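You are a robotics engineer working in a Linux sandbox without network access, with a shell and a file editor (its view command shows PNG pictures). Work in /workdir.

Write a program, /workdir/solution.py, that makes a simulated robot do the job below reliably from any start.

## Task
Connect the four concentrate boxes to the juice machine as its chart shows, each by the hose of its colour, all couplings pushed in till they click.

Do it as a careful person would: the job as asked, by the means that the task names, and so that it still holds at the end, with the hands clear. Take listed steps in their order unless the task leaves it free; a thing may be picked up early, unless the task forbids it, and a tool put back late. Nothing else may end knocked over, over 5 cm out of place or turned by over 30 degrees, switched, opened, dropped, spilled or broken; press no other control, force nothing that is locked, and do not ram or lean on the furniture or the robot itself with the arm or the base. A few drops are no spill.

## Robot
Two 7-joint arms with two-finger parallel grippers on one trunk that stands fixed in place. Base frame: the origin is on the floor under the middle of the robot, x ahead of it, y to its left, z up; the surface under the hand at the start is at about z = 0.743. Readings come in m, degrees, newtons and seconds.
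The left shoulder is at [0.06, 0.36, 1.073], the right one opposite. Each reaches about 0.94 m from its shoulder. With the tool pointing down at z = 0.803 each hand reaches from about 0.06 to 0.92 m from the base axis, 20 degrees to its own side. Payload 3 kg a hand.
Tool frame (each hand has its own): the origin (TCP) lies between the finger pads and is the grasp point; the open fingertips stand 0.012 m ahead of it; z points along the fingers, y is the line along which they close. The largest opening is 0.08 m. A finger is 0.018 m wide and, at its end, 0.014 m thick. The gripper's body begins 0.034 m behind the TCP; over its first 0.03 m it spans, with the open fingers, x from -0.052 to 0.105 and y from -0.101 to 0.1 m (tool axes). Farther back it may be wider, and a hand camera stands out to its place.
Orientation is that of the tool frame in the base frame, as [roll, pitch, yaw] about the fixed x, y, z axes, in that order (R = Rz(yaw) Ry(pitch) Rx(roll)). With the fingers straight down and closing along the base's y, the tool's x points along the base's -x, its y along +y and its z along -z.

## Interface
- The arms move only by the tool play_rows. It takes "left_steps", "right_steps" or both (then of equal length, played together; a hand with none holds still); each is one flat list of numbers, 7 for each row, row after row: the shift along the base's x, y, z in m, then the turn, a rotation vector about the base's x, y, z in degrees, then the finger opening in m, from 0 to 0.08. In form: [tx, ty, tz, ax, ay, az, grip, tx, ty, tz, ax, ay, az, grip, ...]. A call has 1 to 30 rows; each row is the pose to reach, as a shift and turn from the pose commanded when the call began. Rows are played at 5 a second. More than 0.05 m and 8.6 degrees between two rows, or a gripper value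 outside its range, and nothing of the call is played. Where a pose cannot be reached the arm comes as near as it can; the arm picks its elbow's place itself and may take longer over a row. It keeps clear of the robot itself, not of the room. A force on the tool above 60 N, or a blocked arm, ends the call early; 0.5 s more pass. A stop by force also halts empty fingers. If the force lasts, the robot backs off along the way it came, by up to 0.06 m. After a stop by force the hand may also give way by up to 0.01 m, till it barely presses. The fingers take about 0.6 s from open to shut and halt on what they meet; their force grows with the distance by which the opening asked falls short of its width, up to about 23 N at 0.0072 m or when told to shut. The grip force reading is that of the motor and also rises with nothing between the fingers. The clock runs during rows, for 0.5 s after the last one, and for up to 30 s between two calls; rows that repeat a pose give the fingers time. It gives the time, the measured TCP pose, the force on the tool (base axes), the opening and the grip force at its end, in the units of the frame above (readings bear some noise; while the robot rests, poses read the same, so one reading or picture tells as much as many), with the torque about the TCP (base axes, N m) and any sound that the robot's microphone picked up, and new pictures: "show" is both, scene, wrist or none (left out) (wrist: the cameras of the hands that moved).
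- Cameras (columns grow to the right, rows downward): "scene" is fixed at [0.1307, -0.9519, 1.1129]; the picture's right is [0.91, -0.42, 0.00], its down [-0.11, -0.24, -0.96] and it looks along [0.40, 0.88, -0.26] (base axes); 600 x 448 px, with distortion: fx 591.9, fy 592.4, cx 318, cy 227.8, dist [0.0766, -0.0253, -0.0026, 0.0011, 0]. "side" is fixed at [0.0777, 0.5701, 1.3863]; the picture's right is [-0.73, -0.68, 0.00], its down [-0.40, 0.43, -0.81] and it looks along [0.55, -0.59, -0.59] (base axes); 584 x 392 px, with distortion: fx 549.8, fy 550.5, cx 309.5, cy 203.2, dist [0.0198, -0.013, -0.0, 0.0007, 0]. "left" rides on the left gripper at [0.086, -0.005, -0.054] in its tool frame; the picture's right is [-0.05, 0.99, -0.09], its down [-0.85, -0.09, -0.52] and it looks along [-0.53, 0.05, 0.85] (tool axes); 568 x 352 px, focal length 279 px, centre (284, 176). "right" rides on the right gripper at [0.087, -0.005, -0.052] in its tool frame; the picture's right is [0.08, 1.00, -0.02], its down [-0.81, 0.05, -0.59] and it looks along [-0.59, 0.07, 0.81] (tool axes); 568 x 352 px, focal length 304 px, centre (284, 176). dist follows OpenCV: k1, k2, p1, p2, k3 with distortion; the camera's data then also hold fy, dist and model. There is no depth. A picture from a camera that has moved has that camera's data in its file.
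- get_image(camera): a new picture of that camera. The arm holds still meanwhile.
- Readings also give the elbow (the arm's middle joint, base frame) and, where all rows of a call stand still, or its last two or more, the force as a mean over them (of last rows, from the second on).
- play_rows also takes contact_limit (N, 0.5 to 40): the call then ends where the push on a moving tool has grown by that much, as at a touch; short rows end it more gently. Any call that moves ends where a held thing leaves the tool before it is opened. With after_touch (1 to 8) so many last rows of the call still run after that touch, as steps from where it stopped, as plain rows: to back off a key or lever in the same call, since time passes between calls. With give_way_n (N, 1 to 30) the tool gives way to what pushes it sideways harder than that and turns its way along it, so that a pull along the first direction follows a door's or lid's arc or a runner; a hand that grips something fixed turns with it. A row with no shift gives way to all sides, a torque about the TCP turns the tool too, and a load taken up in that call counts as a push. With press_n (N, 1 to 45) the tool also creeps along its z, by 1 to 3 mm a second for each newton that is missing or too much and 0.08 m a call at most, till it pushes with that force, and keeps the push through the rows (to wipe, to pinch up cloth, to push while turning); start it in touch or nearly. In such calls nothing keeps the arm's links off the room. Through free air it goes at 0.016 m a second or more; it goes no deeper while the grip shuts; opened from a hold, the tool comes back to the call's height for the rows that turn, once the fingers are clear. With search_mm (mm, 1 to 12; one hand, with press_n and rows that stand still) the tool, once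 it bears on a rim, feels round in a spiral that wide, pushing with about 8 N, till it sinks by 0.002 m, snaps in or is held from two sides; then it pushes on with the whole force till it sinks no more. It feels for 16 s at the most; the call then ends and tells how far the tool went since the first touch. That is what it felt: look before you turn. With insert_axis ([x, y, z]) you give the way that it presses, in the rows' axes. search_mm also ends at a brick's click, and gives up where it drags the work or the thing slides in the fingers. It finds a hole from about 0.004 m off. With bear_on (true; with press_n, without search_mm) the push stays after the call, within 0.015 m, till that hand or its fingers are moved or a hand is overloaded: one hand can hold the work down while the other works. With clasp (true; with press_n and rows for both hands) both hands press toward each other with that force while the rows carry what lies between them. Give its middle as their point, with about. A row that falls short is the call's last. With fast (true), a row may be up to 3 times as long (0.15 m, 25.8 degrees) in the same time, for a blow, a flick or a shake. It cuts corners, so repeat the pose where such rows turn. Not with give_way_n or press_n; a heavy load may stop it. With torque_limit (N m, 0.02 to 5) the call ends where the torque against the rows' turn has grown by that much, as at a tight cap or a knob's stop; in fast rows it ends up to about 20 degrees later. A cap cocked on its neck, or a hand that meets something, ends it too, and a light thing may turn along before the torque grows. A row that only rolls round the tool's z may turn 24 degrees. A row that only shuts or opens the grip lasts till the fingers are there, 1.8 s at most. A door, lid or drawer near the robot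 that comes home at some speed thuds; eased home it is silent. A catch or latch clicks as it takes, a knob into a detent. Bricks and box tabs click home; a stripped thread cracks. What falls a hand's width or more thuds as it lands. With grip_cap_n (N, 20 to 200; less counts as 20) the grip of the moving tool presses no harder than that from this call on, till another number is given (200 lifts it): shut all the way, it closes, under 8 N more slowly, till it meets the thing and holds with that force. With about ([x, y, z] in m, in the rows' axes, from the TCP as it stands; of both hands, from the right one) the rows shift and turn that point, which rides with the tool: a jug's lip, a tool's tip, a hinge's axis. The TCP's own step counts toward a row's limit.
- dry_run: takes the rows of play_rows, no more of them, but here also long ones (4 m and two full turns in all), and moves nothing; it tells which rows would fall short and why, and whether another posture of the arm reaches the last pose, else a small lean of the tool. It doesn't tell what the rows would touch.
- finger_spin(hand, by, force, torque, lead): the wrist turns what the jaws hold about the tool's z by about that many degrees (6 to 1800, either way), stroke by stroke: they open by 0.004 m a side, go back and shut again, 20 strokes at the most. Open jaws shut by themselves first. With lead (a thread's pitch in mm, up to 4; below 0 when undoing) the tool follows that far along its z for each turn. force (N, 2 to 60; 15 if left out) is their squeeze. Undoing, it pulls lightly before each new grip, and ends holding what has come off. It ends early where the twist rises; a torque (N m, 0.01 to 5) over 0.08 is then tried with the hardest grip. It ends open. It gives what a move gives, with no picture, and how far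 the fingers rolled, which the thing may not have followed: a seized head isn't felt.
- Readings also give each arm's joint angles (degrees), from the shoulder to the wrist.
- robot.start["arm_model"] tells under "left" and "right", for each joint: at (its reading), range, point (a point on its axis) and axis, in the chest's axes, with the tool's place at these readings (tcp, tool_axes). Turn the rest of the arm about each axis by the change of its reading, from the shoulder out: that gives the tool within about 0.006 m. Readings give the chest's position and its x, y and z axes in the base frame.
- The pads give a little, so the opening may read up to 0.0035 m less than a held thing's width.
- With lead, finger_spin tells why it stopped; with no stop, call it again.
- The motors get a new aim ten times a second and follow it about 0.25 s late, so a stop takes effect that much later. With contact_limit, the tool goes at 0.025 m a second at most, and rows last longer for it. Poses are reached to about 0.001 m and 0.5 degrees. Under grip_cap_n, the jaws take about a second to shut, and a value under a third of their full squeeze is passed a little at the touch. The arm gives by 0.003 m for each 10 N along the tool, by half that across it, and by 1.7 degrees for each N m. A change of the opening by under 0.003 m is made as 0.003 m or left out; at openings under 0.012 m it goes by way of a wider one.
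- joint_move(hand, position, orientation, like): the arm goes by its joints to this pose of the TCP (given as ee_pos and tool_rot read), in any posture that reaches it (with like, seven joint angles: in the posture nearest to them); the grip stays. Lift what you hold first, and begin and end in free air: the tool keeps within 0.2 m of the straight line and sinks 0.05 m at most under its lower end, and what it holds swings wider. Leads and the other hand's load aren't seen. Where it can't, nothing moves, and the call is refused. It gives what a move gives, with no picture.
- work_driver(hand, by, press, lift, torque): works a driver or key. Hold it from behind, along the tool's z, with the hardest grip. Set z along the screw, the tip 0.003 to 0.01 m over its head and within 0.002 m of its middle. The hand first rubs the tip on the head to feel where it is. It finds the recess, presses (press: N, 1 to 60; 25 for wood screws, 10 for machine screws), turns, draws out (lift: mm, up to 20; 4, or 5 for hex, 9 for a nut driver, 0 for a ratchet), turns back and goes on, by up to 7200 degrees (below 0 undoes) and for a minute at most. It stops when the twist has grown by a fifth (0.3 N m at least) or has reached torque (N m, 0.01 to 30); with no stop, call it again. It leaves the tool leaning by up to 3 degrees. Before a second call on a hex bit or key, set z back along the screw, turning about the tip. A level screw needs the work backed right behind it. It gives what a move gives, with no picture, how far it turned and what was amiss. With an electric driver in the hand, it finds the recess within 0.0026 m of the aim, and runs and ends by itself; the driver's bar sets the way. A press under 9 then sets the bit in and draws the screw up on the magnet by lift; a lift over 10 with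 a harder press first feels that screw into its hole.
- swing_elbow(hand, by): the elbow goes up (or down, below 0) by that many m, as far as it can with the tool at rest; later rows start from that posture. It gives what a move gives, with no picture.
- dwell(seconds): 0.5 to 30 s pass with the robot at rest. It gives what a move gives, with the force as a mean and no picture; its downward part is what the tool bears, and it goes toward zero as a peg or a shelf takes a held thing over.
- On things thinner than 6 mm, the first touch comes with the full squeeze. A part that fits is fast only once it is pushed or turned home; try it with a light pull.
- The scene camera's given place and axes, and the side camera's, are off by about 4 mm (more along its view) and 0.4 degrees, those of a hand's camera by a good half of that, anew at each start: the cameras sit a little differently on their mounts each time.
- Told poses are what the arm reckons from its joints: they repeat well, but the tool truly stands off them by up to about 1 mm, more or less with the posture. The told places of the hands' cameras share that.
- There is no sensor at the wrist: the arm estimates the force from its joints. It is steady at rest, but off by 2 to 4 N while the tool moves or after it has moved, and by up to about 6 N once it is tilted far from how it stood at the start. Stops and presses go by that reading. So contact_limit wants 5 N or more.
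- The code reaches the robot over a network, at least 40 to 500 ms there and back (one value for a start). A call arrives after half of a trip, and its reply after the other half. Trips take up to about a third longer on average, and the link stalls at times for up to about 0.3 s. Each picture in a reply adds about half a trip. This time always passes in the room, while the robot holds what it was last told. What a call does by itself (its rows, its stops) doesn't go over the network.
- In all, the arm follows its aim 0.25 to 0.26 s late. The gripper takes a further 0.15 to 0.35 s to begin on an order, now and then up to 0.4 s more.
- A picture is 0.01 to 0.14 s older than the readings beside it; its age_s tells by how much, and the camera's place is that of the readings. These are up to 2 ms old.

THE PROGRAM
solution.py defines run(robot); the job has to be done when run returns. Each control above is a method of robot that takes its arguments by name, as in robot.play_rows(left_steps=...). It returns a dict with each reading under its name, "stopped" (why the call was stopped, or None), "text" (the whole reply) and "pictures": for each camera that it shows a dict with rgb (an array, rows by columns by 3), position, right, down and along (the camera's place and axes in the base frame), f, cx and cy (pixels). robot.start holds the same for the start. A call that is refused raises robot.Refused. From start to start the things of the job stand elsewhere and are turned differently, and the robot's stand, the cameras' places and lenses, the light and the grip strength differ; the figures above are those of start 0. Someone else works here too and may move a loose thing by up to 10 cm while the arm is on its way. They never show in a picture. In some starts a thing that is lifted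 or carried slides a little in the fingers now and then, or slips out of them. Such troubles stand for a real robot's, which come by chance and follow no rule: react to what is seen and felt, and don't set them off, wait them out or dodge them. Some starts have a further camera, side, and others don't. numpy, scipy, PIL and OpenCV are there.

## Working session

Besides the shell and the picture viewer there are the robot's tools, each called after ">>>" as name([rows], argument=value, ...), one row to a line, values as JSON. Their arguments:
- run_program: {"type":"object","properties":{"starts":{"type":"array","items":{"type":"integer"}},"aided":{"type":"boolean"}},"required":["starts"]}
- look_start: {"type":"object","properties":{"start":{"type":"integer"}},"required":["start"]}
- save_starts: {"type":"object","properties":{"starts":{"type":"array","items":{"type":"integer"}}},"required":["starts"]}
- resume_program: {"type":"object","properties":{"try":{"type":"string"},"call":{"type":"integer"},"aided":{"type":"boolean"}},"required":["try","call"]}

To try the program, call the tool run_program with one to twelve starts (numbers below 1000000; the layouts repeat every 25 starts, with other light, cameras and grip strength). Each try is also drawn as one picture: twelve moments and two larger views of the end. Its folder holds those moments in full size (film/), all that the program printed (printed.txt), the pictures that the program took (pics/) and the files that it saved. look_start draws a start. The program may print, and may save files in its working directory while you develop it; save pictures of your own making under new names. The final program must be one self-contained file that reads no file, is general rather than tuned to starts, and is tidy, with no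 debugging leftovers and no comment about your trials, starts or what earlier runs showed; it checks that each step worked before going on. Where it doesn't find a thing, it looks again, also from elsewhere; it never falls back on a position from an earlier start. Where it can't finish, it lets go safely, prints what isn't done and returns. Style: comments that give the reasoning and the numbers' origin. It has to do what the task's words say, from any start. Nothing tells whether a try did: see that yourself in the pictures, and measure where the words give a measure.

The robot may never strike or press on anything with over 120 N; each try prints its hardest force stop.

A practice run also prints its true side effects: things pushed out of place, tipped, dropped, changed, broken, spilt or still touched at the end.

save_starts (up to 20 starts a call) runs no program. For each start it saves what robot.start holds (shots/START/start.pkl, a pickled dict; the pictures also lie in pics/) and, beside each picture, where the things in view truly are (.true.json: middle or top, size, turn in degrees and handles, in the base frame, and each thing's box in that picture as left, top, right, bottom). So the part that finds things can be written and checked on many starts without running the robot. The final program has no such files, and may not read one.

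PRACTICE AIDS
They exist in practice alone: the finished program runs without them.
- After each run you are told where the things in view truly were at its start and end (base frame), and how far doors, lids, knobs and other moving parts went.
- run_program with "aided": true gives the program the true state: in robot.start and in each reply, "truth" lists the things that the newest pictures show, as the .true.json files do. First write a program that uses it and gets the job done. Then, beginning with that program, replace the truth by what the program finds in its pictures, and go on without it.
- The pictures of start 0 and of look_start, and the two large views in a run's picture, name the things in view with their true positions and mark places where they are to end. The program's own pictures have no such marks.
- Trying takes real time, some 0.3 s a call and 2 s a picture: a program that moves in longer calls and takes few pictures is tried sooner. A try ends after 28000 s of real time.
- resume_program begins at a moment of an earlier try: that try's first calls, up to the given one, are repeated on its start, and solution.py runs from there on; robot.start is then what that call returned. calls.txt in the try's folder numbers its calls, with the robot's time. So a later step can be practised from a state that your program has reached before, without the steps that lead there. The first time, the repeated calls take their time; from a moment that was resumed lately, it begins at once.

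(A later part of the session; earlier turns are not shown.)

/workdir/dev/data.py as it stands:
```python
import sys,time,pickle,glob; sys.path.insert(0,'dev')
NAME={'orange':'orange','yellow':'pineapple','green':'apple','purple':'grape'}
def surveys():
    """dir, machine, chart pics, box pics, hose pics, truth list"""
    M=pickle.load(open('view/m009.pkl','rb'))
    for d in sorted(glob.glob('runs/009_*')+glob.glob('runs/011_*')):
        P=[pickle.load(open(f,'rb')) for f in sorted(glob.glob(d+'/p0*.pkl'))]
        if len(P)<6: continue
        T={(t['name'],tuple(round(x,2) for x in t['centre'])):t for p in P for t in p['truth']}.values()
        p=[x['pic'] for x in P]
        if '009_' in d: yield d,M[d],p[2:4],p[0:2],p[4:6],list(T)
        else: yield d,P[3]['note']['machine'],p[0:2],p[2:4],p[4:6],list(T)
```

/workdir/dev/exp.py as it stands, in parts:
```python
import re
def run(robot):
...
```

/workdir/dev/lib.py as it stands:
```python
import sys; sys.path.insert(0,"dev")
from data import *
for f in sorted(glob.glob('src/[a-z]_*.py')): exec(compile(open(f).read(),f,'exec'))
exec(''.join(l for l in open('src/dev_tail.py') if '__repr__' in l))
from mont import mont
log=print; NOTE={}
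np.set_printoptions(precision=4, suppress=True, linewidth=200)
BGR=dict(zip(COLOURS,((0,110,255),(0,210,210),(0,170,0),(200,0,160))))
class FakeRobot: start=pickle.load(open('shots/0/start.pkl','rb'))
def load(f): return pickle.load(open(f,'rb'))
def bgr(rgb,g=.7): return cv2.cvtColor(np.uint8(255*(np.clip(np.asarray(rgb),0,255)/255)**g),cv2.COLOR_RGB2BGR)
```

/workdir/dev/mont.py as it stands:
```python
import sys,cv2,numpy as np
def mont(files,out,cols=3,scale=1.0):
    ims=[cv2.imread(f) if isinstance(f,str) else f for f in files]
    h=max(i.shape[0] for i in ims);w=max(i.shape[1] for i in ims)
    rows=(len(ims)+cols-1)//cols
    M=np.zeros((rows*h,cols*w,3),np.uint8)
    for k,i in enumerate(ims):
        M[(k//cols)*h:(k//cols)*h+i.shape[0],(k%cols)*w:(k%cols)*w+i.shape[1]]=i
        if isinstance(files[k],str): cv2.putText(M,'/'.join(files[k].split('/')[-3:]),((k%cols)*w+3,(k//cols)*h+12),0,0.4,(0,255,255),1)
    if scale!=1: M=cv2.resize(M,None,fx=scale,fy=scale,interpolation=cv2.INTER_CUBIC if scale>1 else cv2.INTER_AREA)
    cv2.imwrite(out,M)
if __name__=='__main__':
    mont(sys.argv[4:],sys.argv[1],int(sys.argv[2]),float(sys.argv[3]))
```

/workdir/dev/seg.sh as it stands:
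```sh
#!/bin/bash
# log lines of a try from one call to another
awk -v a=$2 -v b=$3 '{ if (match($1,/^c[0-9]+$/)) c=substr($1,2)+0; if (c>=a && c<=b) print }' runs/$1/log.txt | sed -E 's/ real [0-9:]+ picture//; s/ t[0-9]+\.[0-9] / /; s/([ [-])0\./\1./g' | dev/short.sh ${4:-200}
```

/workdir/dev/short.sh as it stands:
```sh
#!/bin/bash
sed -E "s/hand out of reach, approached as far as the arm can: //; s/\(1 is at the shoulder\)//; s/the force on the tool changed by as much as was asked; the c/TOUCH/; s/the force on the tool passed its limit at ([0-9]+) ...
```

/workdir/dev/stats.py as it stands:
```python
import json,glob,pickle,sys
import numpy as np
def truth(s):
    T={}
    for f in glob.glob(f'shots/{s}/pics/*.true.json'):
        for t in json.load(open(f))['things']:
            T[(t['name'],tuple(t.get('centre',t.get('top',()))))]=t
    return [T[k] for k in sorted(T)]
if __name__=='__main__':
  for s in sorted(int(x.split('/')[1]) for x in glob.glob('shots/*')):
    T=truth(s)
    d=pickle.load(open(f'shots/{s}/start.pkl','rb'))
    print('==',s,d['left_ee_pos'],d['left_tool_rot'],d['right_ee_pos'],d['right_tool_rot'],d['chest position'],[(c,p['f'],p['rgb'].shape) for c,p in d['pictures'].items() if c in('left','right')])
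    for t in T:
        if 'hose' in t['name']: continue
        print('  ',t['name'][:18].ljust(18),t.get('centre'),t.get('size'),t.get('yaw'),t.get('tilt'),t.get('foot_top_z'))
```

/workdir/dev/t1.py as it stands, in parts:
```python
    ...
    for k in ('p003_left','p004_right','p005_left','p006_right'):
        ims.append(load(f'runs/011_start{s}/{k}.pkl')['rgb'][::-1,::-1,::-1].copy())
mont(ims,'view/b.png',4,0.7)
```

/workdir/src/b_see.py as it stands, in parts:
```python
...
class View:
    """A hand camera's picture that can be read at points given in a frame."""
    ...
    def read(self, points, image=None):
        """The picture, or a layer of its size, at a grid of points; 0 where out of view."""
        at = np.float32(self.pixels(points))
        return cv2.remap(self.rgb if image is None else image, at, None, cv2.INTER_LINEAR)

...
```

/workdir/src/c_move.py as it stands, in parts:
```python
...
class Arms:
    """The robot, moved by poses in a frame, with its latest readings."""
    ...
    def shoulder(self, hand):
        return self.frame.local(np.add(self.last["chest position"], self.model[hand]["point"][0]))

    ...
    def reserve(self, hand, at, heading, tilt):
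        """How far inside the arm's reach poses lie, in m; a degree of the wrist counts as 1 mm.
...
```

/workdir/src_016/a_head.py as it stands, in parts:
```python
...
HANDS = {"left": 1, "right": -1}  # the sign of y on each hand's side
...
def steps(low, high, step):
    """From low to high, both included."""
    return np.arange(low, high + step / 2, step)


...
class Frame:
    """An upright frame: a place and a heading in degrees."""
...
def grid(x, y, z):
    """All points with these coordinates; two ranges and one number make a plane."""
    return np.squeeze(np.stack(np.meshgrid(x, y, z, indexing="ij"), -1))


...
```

View /workdir/view/b.png

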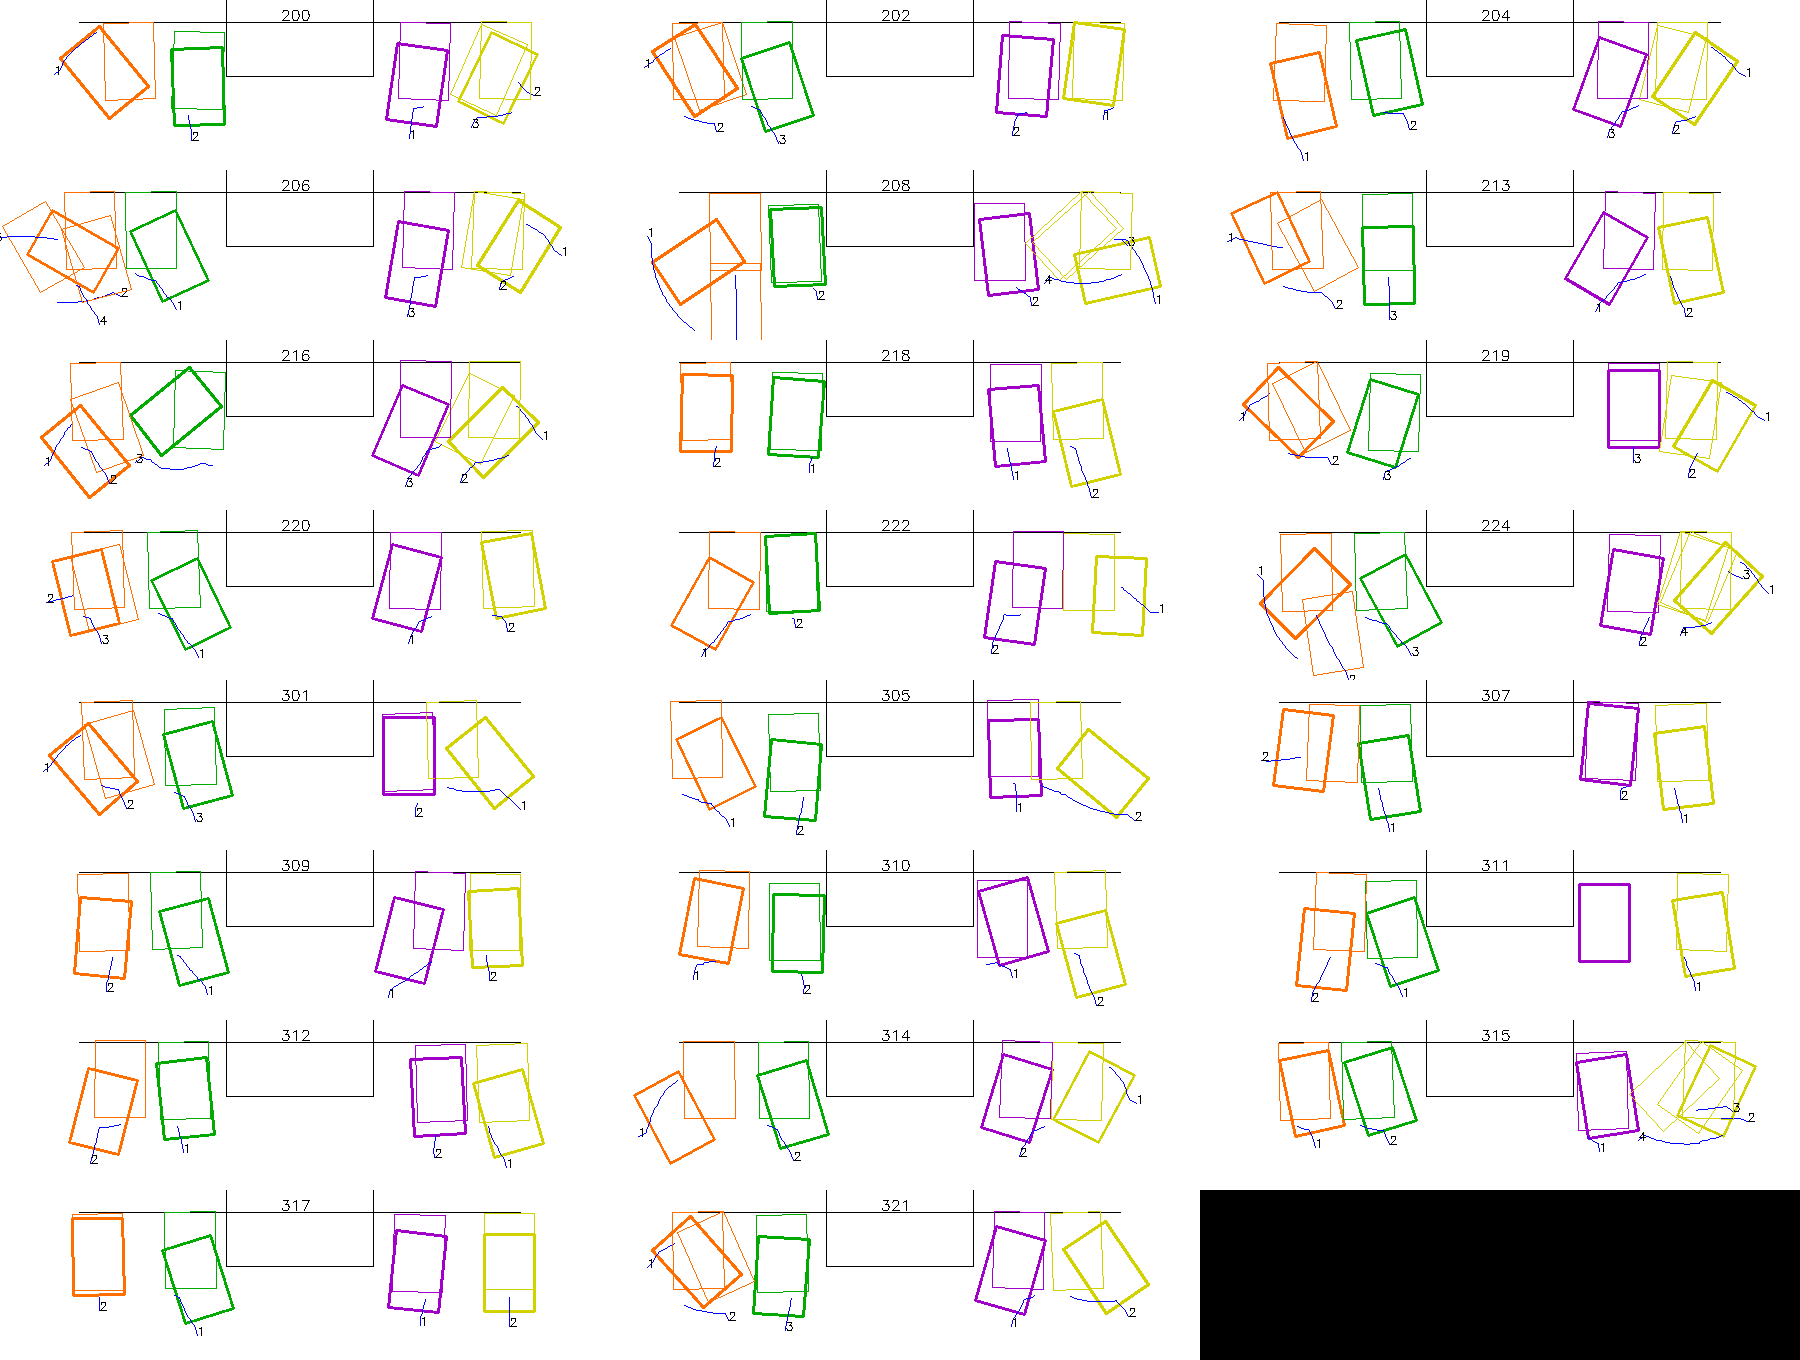

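```bash
cd /workdir && cat > /tmp/a.py <<'E'
from lib import *
B=pickle.load(open('view/boxes.pkl','rb'))
for k,(m,bs) in B.items():
    a=Arms(FakeRobot); a.frame=Frame(*m)
    print(k,'%.2f %.2f %.0f'%(*m[0][:2],m[1]),end=' ')
    for h,s in HANDS.items():
        at=np.array([.09,.54*s,.08]); print('|',np.round(a.shoulder(h)[:2],2),'%.2f'%np.linalg.norm(at-a.shoulder(h)),[int(1000*a.reserve(h,at,np.array(-s*x),42)) for x in (90,60,30)],end=' ')
    print()
E
PYTHONPATH=dev python /tmp/a.py; dev/seg.sh 019_start213 10 17 150; dev/seg.sh 019_start208 17 24 150;  dev/seg.sh 019_start206 22 30 220
```

```text
 c10 l [.0415 .6077 .2508] -65 0 0 F [.6,.7,.5] g .0036 J -14 12 80 -77 
 c10 r [-.4061 -.4185 .4538] 0 0 0 F [.3,-.3,-1.4] g .08 J -15 -8 81 -21 
 c11 l [.0598 .5692 .0792] -65 42 -0 F [-.2,1.5,-1.3] g .0036 J 10 40 54 -102 {cl11} 
 c12 l [.0562 .5335 .0819] -63 42 0 F [-.3,1.6,.5] g .0037 J 9 43 48 -102 {cl26} TOUCH 
 c13 l [.0556 .5307 .0828] -62 42 0 F [.1,1.3,.4] g .0036 J 10 43 47 -102 {cl26} TOUCH 
 c14 l [.0549 .531 .0812] -63 41 0 F [.6,.7,-.1] g .0036 J 10 43 48 -102 {cl27} TOUCH 
 c15 l [.0477 .5454 .082 ] -63 41 0 F [2.1,.3,-.1] g .0036 J 10 43 48 -104 
 c16 l [-.1194 .5832 .2494] -63 -0 -0 F [.2,.9,.7] g .0036 J -17 6 56 -75 
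 c17 r [-.092 -.1942 .2511] -30 -0 0 F [.0,.1,-1.4] g .0031 J 0 0 58 33 
 c17 l [-.3968 .6803 .4547] -0 0 0 F [.7,.3,.5] g .0036 J -18 -10 81 -18 
 c17 r [ .0355 -.498 .0807] 34 42 -0 F [.3,-.2,1.2] g .0035 J 18 60 21 -107 {cl26} TOUCH 
 c18 r [ .0489 -.4884 .0794] 38 41 0 F [.8,-.4,1.0] g .0035 J 17 56 25 -105 {cl27} TOUCH 
 c19 r [ .0475 -.4884 .0795] 39 42 -0 F [-.4,-.7,1.8] g .0035 J 18 57 24 -106 {cl27} TOUCH 
 c20 r [ .035 -.497 .0796] 39 42 -0 F [1.0,.7,1.0] g .0035 J 18 58 25 -108 
 c21 r [-.1201 -.5232 .2499] 39 0 -0 F [1.0,-1.5,1.0] g .0035 J -18 4 51 -58 
 c22 l [-.2626 .2747 .4746] 0 17 -0 F [.3,-1.1,2.5] g .08 J 6 1 64 11 
 c22 r [-.262 -.2651 .4745] -0 17 0 F [.3,-1.6,1.4] g .0794 J 4 -1 62 13 
 c23 p007_left
 c24 p008_right
boxes .91 h85 -.017 .382 -33 | .89 h137 .049 .211 3 | .95 h331 .032 -.227 7 | .90 h105 .080 -.416 -54
plan orange z17 n32 > .084 .329 -1
plan purple z11 n9 > .062 -.225 0
 c22 p008_right
boxes .92 h88 .041 .475 60 | .92 h129 .087 .310 3 | .94 h334 .013 -.244 -10 | .91 h101 .064 -.398 -11
plan orange z11* n22 > .049 .534 31 ; orange z8 n27 > .025 .418 17 ; orange z8* n17 > .082 .434 2
plan yellow z8 n9 > .081 -.410 -2 ; purple z8 n20 > .083 -.268 -1
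 c23 l [-.0939 .3768 .2494] -0 -0 -0 F [.2,.8,1.4] g .0398 J 20 -3 51 1 
 c23 r [-.328 -.5419 .4565] 0 -0 0 F [-.7,-.6,-1.9] g .0795 J -19 -10 82 -19 
 c24 l [-.0523 .3766 .1111] -0 42 0 F [-1.6,.1,3.1] g .0398 J -20 -20 -29 23 {cl11} 
 c25 l [-.0658 .5009 .1092] -28 42 0 F [-1.3,-.6,3.2] g .0398 J 7 -103 -31 51 {cl25} 
 c26 l [-.08 .4914 .1095] -28 42 0 F [-1.8,.2,1.8] g .0398 J 16 -103 -27 47 
 c27 l [-.0958 .4991 .1359] -28 26 0 F [-.6,.9,1.0] g .0398 J 17 -162 -32 114 MISS .117 ['left row 3 (row 3: joint 5,6 at its end ; short by .01 m and 5.0 degrees)']
 c28 r [-.3022 -.5243 .4304] -1 -0 0 F [.1,-1.7,-2.1] g .0031 J -18 -9 77 -15 MISS .301 ['left row 1 (row 1: joint 5,6,7 at its end ; short by .023 m and 2.0 degr']
 c28 l [-.1084 .501 .1532] -27 25 1 F [-.6,-.6,1.7] g .0398 J 15 -162 -32 116 MISS .374 ['left row 1 (row 1: joint 5,6,7 at its end ; short by .023 m and 2.0 degr']
 c29 r [-.3021 -.5243 .2507] -1 -0 -0 F [.7,-1.9,.4] g .0031 J -22 -10 48 -16 
 c30 l [-.1296 .4727 .1912] -24 25 1 F [-1.0,-.1,1.3] g .0798 J 10 -158 -32 119 MISS .370 ['left row 2 (row 2: joint 6,7 at its end ; short by .032 m and 2.0 degrees']
 c30 r [-.292 -.4594 .3063] -1 4 -0 F [.1,-1.5,.4] g .0801 J -16 -9 53 -8 MISS .259 ['left row 2 (row 2: joint 6,7 at its end ; short by .032 m and 2.0 degrees']Traceback (most recent call last):
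  File "/tmp/a.py", line 1, in <module>
    from lib import *
  File "/workdir/dev/lib.py", line 3, in <module>
    for f in sorted(glob.glob('src/[a-z]_*.py')): exec(compile(open(f).read(),f,'exec'))
                                                  ~~~~^^^^^^^^^^^^^^^^^^^^^^^^^^^^^^^^^^
  File "src/a_head.py", line 6, in <module>
    import cv2
ModuleNotFoundError: No module named 'cv2'
```

```bash
cd /workdir && cp /tmp/a.py dev/a.py && python dev/a.py; dev/seg.sh 019_start208 15 17 150; python - <<'E'
import pickle
s=pickle.load(open('/workdir/shots/0/start.pkl','rb'))
print(s['arm_model']['left'])
E
```

```text
200 0.72 -0.09 5 | [-0.62  0.5 ] 0.75 [51, 49, 20] | [-0.68 -0.22] 0.88 [-121, -47, 8] 
202 0.70 -0.23 -7 | [-0.71  0.5 ] 0.84 [-31, 31, 30] | [-0.62 -0.21] 0.82 [-70, 1, 48] 
204 0.67 0.11 6 | [-0.58  0.31] 0.75 [12, 69, 32] | [-0.65 -0.41] 0.79 [-3, 62, 29] 
206 0.72 -0.01 0 | [-0.66  0.37] 0.81 [-27, 42, 34] | [-0.67 -0.35] 0.82 [-42, 27, 37] 
208 0.72 0.02 2 | [-0.65  0.36] 0.80 [-21, 48, 34] | [-0.67 -0.36] 0.83 [-47, 22, 37] 
213 0.80 -0.13 0 | [-0.74  0.49] 0.86 [-60, 4, 37] | [-0.74 -0.23] 0.92 [-165, -92, -37] 
216 0.80 -0.13 -4 | [-0.77  0.43] 0.90 [-113, -45, -1] | [-0.72 -0.29] 0.88 [-112, -40, 11] 
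218 0.81 -0.20 -6 | [-0.81  0.47] 0.93 [-132, -68, -27] | [-0.73 -0.24] 0.91 [-147, -74, -21] 
219 0.74 -0.06 -4 | [-0.71  0.37] 0.85 [-72, -2, 41] | [-0.66 -0.35] 0.81 [-37, 33, 37] 
220 0.79 0.13 6 | [-0.7   0.31] 0.86 [-91, -20, 29] | [-0.78 -0.41] 0.92 [-130, -63, -19] 
222 0.70 -0.05 2 | [-0.63  0.43] 0.76 [25, 57, 25] | [-0.64 -0.29] 0.81 [-46, 25, 41] 
224 0.71 -0.07 2 | [-0.63  0.44] 0.78 [21, 55, 24] | [-0.65 -0.28] 0.83 [-65, 6, 43] 
301 0.72 -0.11 -6 | [-0.7   0.41] 0.84 [-53, 13, 36] | [-0.63 -0.31] 0.80 [-31, 39, 37] 
305 0.74 -0.12 -2 | [-0.7   0.45] 0.83 [-34, 31, 33] | [-0.67 -0.27] 0.85 [-86, -13, 40] 
307 0.73 -0.04 6 | [-0.63  0.46] 0.76 [36, 53, 22] | [-0.7  -0.25] 0.88 [-117, -44, 8] 
309 0.70 -0.10 -5 | [-0.68  0.4 ] 0.82 [-30, 37, 34] | [-0.61 -0.32] 0.78 [-9, 61, 35] 
310 0.70 0.05 3 | [-0.62  0.34] 0.78 [-2, 67, 32] | [-0.66 -0.38] 0.81 [-22, 46, 33] 
311 0.79 -0.03 0 | [-0.72  0.39] 0.86 [-78, -9, 36] | [-0.73 -0.33] 0.88 [-109, -38, 10] 
312 0.70 -0.05 -5 | [-0.67  0.36] 0.82 [-44, 25, 37] | [-0.61 -0.36] 0.77 [12, 64, 29] 
314 0.68 -0.08 -2 | [-0.64  0.42] 0.78 [10, 59, 27] | [-0.61 -0.3 ] 0.79 [-16, 54, 36] 
315 0.79 -0.03 3 | [-0.71  0.42] 0.84 [-53, 14, 37] | [-0.75 -0.29] 0.91 [-137, -65, -14] 
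317 0.80 -0.05 6 | [-0.69  0.48] 0.83 [-24, 39, 30] | [-0.76 -0.24] 0.94 [-178, -105, -52] 
321 0.77 -0.08 2 | [-0.7   0.46] 0.83 [-33, 32, 32] | [-0.72 -0.26] 0.89 [-124, -52, 0] 
 c15 r [-.1093 -.5432 .25 ] 13 -0 -0 F [-1.0,-2.2,1.0] g .0035 J -24 6 53 -35 
 c15 l [-.3031 .5403 .4595] -0 -0 -0 F [-.1,-.5,.9] g .04 J -18 -9 81 -17 
 c16 r [-.0682 -.5332 .0796] 13 42 0 F [-.5,.5,2.3] g .0035 J 29 105 6 -139 {cl11} 
 c17 r [ .0355 -.498 .0807] 34 42 -0 F [.3,-.2,1.2] g .0035 J 18 60 21 -107 {cl26} TOUCH 
{'at': [13.22, 13.56, 5.64, 105.71, -1.52, 60.8, 19.45], 'range': [[-164.0, 164.0], [-99.0, 99.0], [-164.0, 164.0], [6.0, 174.0], [-164.0, 164.0], [-33.0, 179.0], [-209.0, 119.0]], 'point': [[0.06, 0.36, 0.0], [0.06, 0.36, 0.0], [0.1321, 0.3431, 0.3072], [0.208, 0.3169, 0.2879], [0.5627, 0.1939, 0.1727], [0.5627, 0.1939, 0.1727], [0.6457, 0.1646, 0.0657]], 'axis': [[0.0, 0.0, -1.0], [0.2288, 0.9735, 0.0], [-0.2282, 0.0536, -0.9721], [0.3207, 0.9469, -0.0231], [-0.8232, 0.2907, 0.4877], [0.333, 0.9429, 0.0001], [-0.0002, 0.0, 1.0]], 'slides': [False, False, False, False, False, False, False], 'tcp': [0.6457, 0.1646, -0.0343], 'tool_axes': [[-1.0, 0.0001, -0.0002], [0.0001, 1.0, 0.0], [0.0002, 0.0, -1.0]]}
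```

```bash
cd /workdir && cat dev/plan_view.py; grep -nE 'NEXT|picture' runs/019_start301/log.txt | awk '/NEXT/{print p2, p1, $0} {p2=p1; p1=$NF}' | cut -c1-150 | head -12; grep -nE 'NEXT|picture' runs/019_start219/log.txt | awk '/NEXT/{print p2, p1, $0} {p2=p1; p1=$NF}' | cut -c1-150 | head -14
```

```text
import sys; sys.path.insert(0,'dev')
from stats import truth
import numpy as np, cv2, glob
from mont import mont
col={'apple':(0,200,0),'green':(0,200,0),'grape':(200,0,160),'purple':(200,0,160),'orange':(0,130,255),'pineapple':(0,220,220),'yellow':(0,220,220)}
ims=[]
for s in sorted(int(x.split('/')[1]) for x in glob.glob('shots/*')):
    im=np.full((200,380,3),255,np.uint8); k=260
    P=lambda p:(int(190-p[1]*k),int(200-(p[0]-0.25)*k))
    for t in truth(s):
        c=col.get(t['name'].split()[0])
        if c is None: print(s,t); continue
        if 'box' in t['name']:
            a=np.radians(t['yaw']);u=np.array([np.cos(a),np.sin(a)]);v=np.array([-u[1],u[0]]);C=np.array(t['centre'][:2])
            cv2.fillPoly(im,[np.array([P(C+i*u*t['size'][0]/2+j*v*t['size'][1]/2) for i,j in((1,1),(1,-1),(-1,-1),(-1,1))])],c)
            cv2.line(im,P(C-v*.08),P(C-v*.14),(0,0,0),2)
            if t['size']!=[0.105,0.16,0.19]: print(s,t['size'])
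        elif 'coupling' in t['name']: cv2.circle(im,P(t['centre']),4,c,-1)
        else:
            cs=t['corners']; 
            for q in cs: cv2.line(im,P(q),P(t['centre']),c,1)
    cv2.putText(im,str(s),(3,15),0,0.5,(0,0,0)); cv2.rectangle(im,(0,0),(379,199),(0,0,0))
    ims.append(im)
mont(ims,'view/a.png',5)
p011_left p012_right 76:NEXT purple/machine left (-0.144 0.154 0.0132 h-51 t5) -> (-0.224 0.034 0.0132 h-7 t5)
p014_left p015_right 110:NEXT orange/machine left (-0.081 -0.087 0.0154 h-43 t30) -> (-0.191 -0.087 0.0154 h-113 t30)
p017_left p018_right 134:NEXT orange/box left (-0.121 0.237 0.0155 h75 t30)
p021_left p022_right 166:NEXT orange/box left (-0.083 0.097 0.0155 h15 t30)
p026_left p027_right 205:NEXT orange/machine right (-0.117 -0.133 0.0155 h-75 t30)
p030_left p031_right 240:NEXT yellow/machine left (-0.231 0.287 0.0155 h75 t30)
p034_left p035_right 278:NEXT yellow/box right (-0.286 -0.270 0.0202 h105 t5) -> (-0.201 -0.250 0.0202 h131 t5)
p042_left p043_right 331:NEXT yellow/box right (-0.290 -0.274 0.0202 h120 t5) -> (-0.220 -0.234 0.0202 h143 t5)
p046_left p047_right 369:NEXT yellow/box right (-0.208 -0.220 0.0132 h-15 t5) -> (-0.138 -0.060 0.0132 h35 t5)
p050_left p051_right 403:NEXT green/box left (-0.283 0.168 0.0155 h60 t30)
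p055_left p056_right 444:NEXT green/machine left (-0.264 -0.208 0.0155 h-90 t30)
p059_left p060_right 485:NEXT yellow/box left (-0.209 -0.038 0.0132 h-10 t5) -> (-0.244 -0.018 0.0132 h-33 t5)
p017_left p018_right 116:NEXT orange/box left (-0.166 0.394 0.0132 h-59 t5) -> (-0.126 0.474 0.0132 h-76 t5)
p021_left p022_right 154:NEXT orange/box left (-0.142 0.454 0.0132 h-75 t5) -> (-0.132 0.474 0.0132 h-79 t5)
p033_left p034_right 240:NEXT orange/box left (-0.062 0.409 0.0154 h29 t30) -> (-0.142 0.429 0.0154 h73 t30)
p037_left p038_right 276:NEXT orange/machine left (-0.088 -0.033 0.0154 h-29 t30) -> (-0.198 0.047 0.0154 h-111 t30)
p040_left p041_right 304:NEXT orange/machine left (-0.213 0.002 0.0155 h-120 t30)
p044_left p045_right 335:NEXT purple/box right (-0.148 -0.308 0.0155 h-90 t30)
p049_left p050_right 375:NEXT purple/machine right (-0.110 0.186 0.0154 h75 t30) -> (-0.205 0.066 0.0154 h123 t30)
p052_left p053_right 409:NEXT purple/machine right (-0.182 0.076 0.0202 h90 t5) -> (-0.097 -0.084 0.0202 h26 t5)
p055_left p056_right 443:NEXT purple/machine right (-0.154 -0.077 0.0132 h17 t5) -> (-0.114 -0.117 0.0132 h0 t5)
p058_left p059_right 473:NEXT yellow/machine left (-0.177 0.227 0.0155 h75 t30)
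p062_left p063_right 510:NEXT yellow/box right (-0.089 -0.014 0.0154 h4 t30) -> (-0.184 0.126 0.0154 h54 t30)
p068_left p069_right 539:NEXT yellow/box left (-0.246 -0.044 0.0202 h0 t5) -> (-0.266 -0.104 0.0202 h-38 t5)
p074_left p075_right 568:NEXT purple/machine right (-0.072 -0.110 0.0155 h0 t30)
p078_left p079_right 605:NEXT orange/box left (-0.186 -0.040 0.0202 h0 t5) -> (-0.206 0.040 0.0202 h27 t5)
```

```bash
cd /workdir && cat > dev/top.py <<'E'
# python dev/top.py RUNDIR first last [cols] : rectified overviews before each step, with the grips
from lib import *
import re
d='runs/'+sys.argv[1]; L=open(d+'/log.txt').read().split('\n'); pics=[]; st=[]
for l in L:
    m=re.search(r'picture (p\d+_\w+)',l)
    if m: pics.append(m[1])
    if l.startswith('NEXT'): st.append([pics[-2:],l])
    if l.startswith('GRIP'): st[-1][1]=' '.join(st[-1][1].split()[:2])+l[4:]
st.append([pics[-2:],'NEXT end'])
S=float(os.environ.get('S',.0028)); ims=[]
xs,ys=-steps(-.03,.42,S),-steps(-.6,.6,S); G=grid(xs,ys,.008); px=lambda x,y:(int((.6-y)/S),int((.03-x)/S))
for n,(ps,l) in list(enumerate(st))[int(sys.argv[2]):int(sys.argv[3])+1]:
    P=[load(f'{d}/{p}.pkl') for p in ps]; fr=Frame(*P[0]['note']['machine']); V=[View(p['pic'],fr,p['note']['casts'][q[5:]]) for p,q in zip(P,ps)]
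    im=np.ascontiguousarray(bgr(np.where((G[...,1]>0)[...,None],V[0].read(G),V[1].read(G)),.85))
    q=[tuple(map(float,m)) for m in re.findall(r'\((\S+) (\S+) \S+ h',l)]
    if q: cv2.circle(im,px(*q[0]),6,(0,0,255),1)
    if len(q)>1: cv2.arrowedLine(im,px(*q[0]),px(*q[1]),(0,0,255),1)
    cv2.putText(im,'%d %s'%(n,' '.join(l.split()[1:3])),(3,im.shape[0]-4),0,.42,(0,255,255),1); ims.append(im)
mont(ims,'view/a.png',int(sys.argv[4]) if len(sys.argv)>4 else 3,1)
E
grep -n import dev/data.py; sed -i 's/^import re$/import re,os/' dev/top.py; python dev/top.py 019_start301 0 14
```

```text
1:import sys,time,pickle,glob; sys.path.insert(0,'dev')
```

View /workdir/view/a.png

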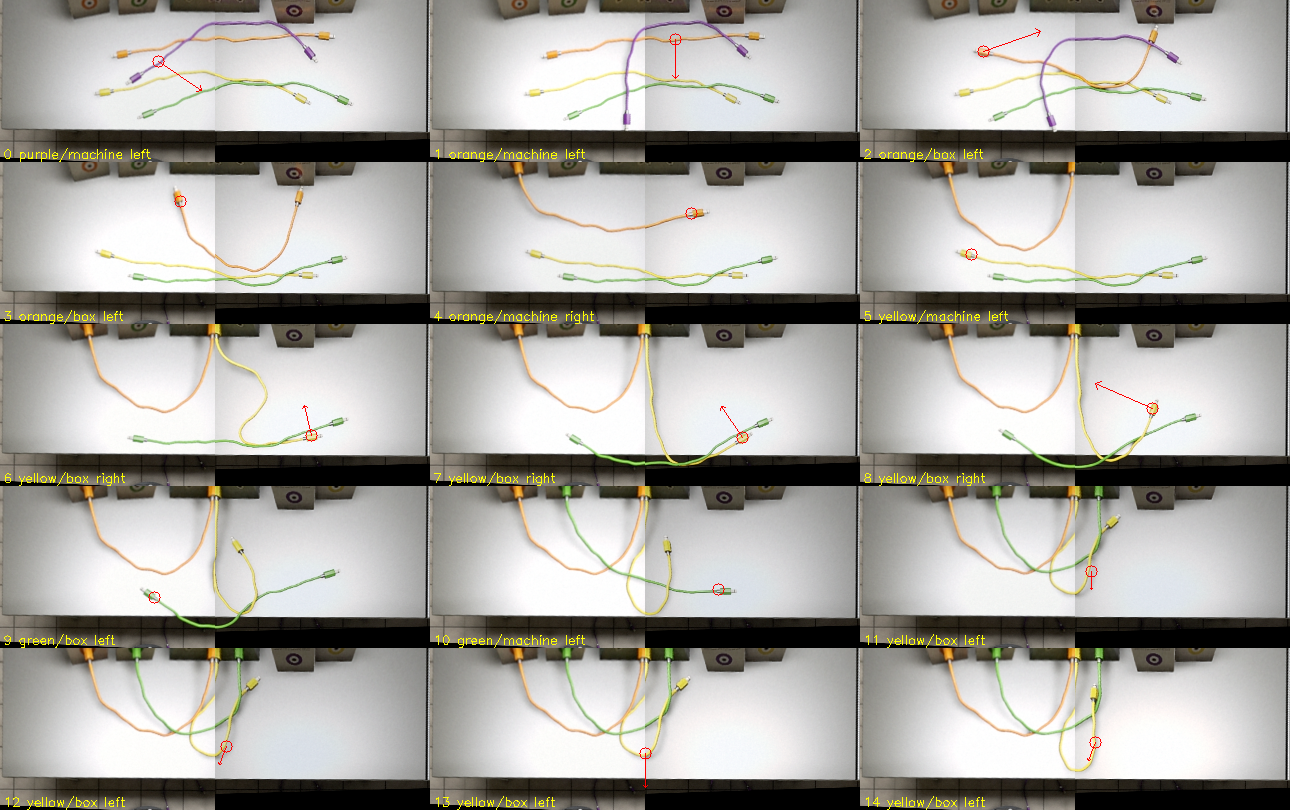

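```bash
cd /workdir && python dev/top.py 019_start219 0 14 && cp view/a.png view/c.png && python dev/top.py 019_start204 0 17 && cp view/a.png view/d.png
cat > dev/firsts.py <<'E'
# first overview of every layout
from lib import *
import re,os
S=.0032; ims=[]; seen=set()
xs,ys=-steps(-.06,.38,S),-steps(-.56,.56,S); G=grid(xs,ys,.008)
for d in sorted(glob.glob('runs/009*')+glob.glob('runs/011*')+['runs/010_start3'],key=lambda d:int(d.split('start')[1])%25):
    fs=sorted(glob.glob(d+'/p*.pkl')); P=[load(f) for f in fs[2:4]]; N=load(fs[-1])['note']
    if 'machine' not in N: continue
    fr=Frame(*N['machine']); V=[View(p['pic'],fr) for p in P]
    im=np.ascontiguousarray(bgr(np.where((G[...,1]>0)[...,None],V[0].read(G),V[1].read(G)),.85))
    cv2.putText(im,d.split('start')[1],(3,im.shape[0]-4),0,.42,(0,255,255),1); ims.append(im)
mont(ims,'view/a.png',4,1)
E
python dev/firsts.py
```

```text
Traceback (most recent call last):
  File "/workdir/dev/firsts.py", line 7, in <module>
    fs=sorted(glob.glob(d+'/p*.pkl')); P=[load(f) for f in fs[2:4]]; N=load(fs[-1])['note']
                                                                       ~~~~~~~~~~~~^^^^^^^^
KeyError: 'note'
```

View /workdir/view/c.png

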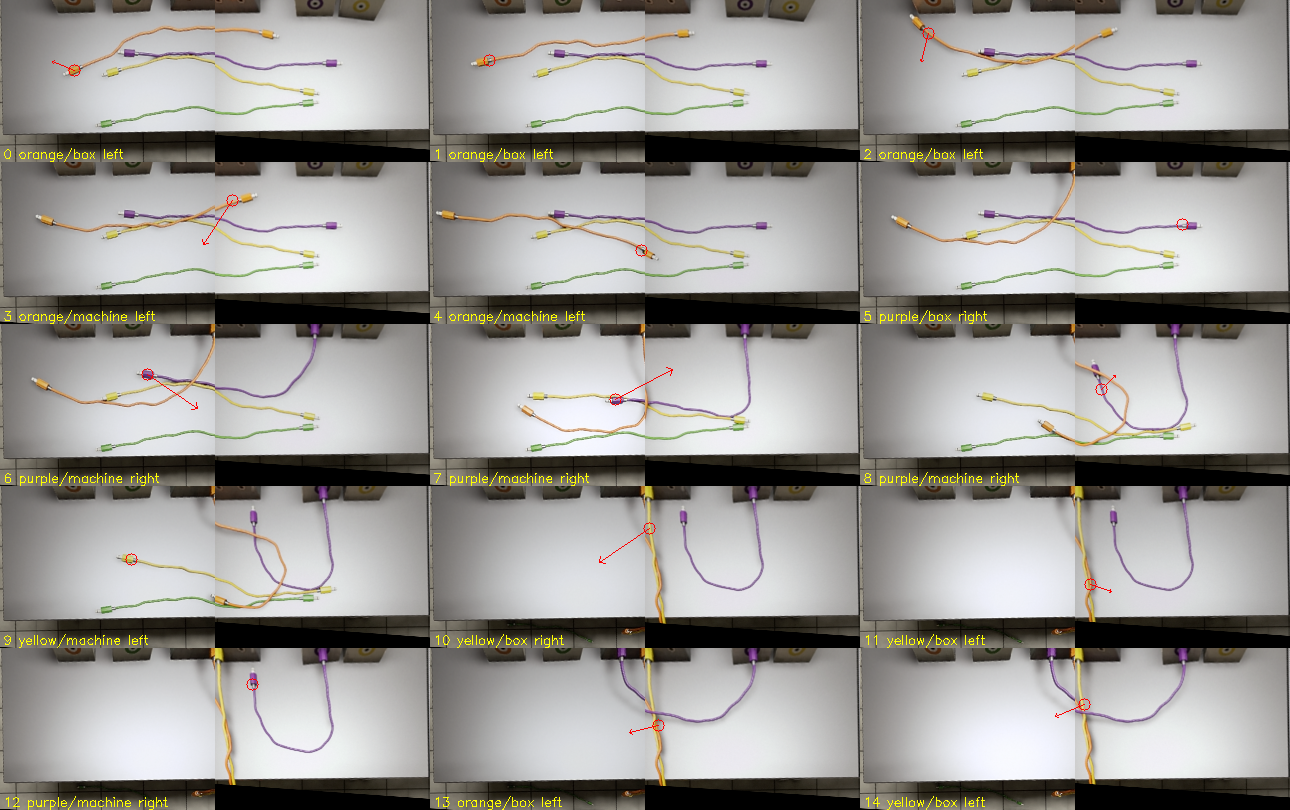

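View /workdir/view/d.png

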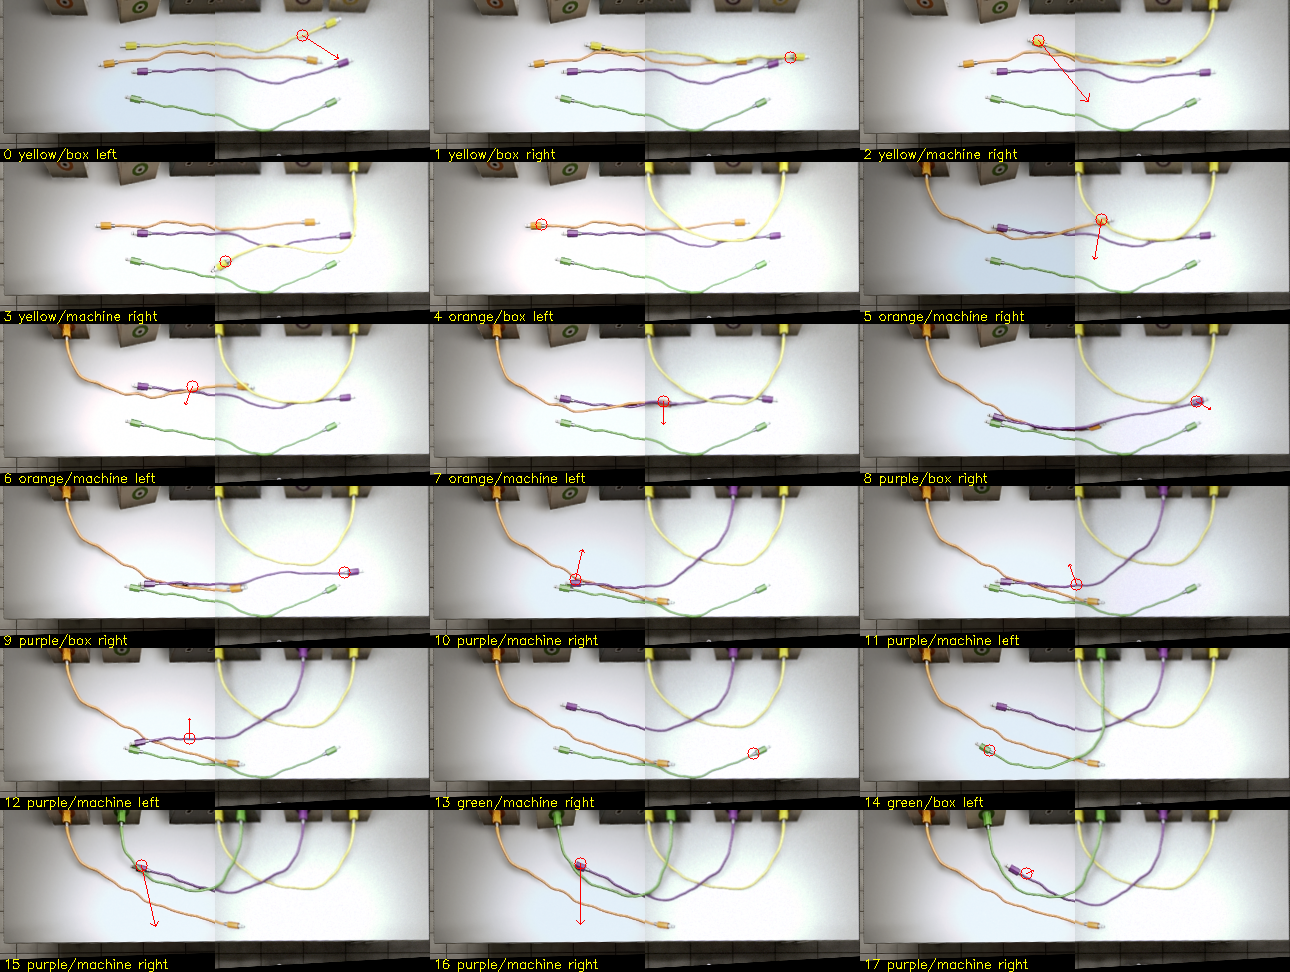

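View /workdir/view/a.png

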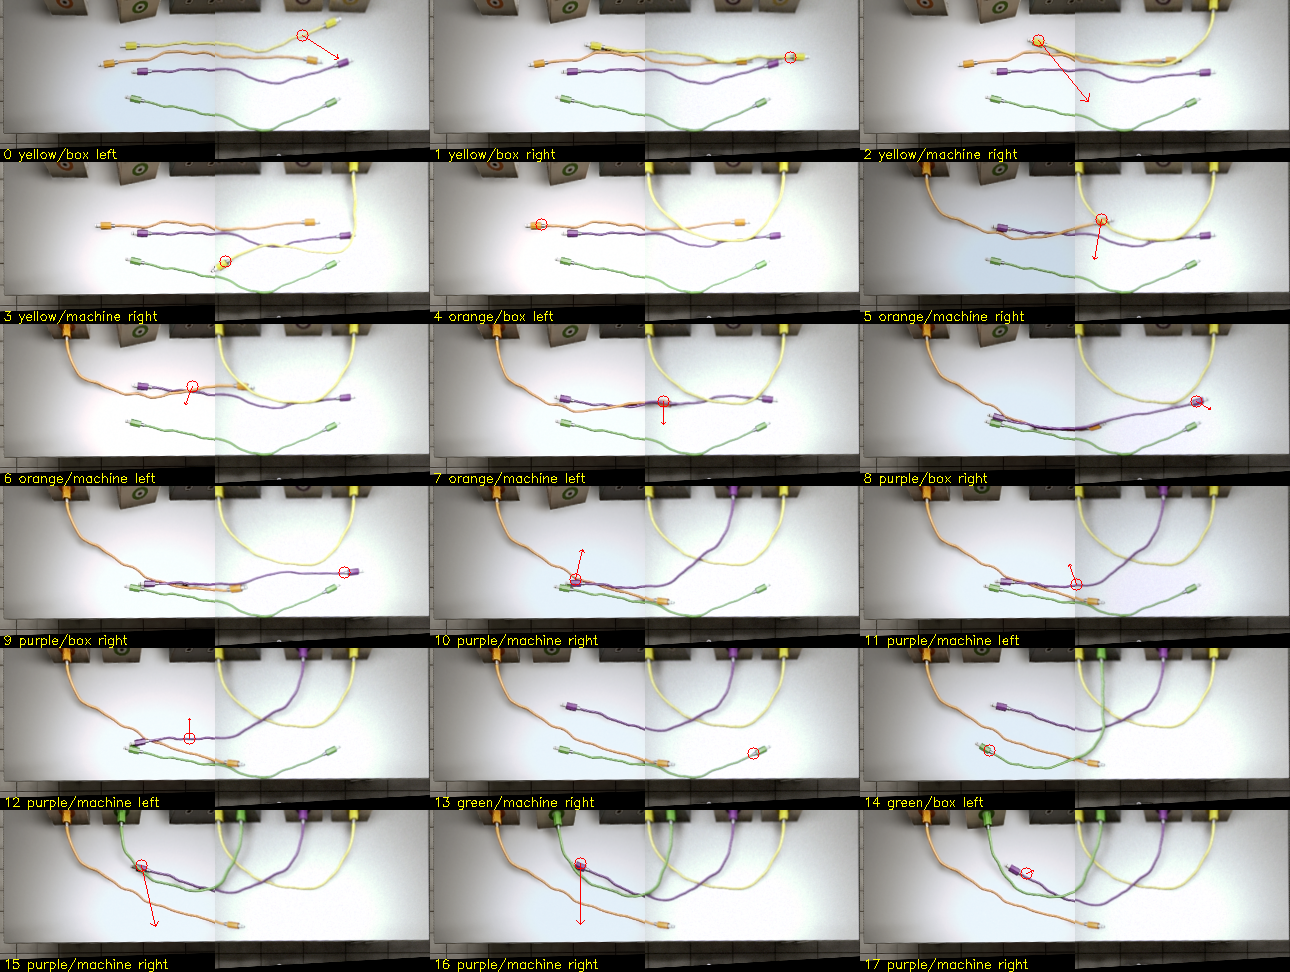

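```bash
cd /workdir && cat > dev/firsts.py <<'E'
# first overview of every layout
from lib import *
S=.003; ims=[]; B=pickle.load(open('view/boxes.pkl','rb'))
xs,ys=-steps(-.03,.37,S),-steps(-.5,.5,S); G=grid(xs,ys,.008)
for k,(m,bs) in sorted(B.items(),key=lambda e:int(e[0])%25):
    d=(glob.glob('runs/009_start'+k)+glob.glob('runs/011_start'+k))[0]; fr=Frame(*m); V=[]
    for h,s in HANDS.items():
        P=[load(f)['pic'] for f in sorted(glob.glob(d+'/p*%s.pkl'%h))[:3]]
        V.append(View(min(P,key=lambda p:p['along'][2]),fr))
    im=np.ascontiguousarray(bgr(np.where((G[...,1]>0)[...,None],V[0].read(G),V[1].read(G)),.85))
    y=int(.14/S); cv2.line(im,(0,y),(30,y),(0,0,255)); cv2.line(im,(300,y),(400,y),(0,0,255))
    cv2.putText(im,k,(3,im.shape[0]-4),0,.42,(0,255,255),1); ims.append(im)
mont(ims,'view/a.png',4,1)
E
python dev/firsts.py
```

```text
(no output)
```

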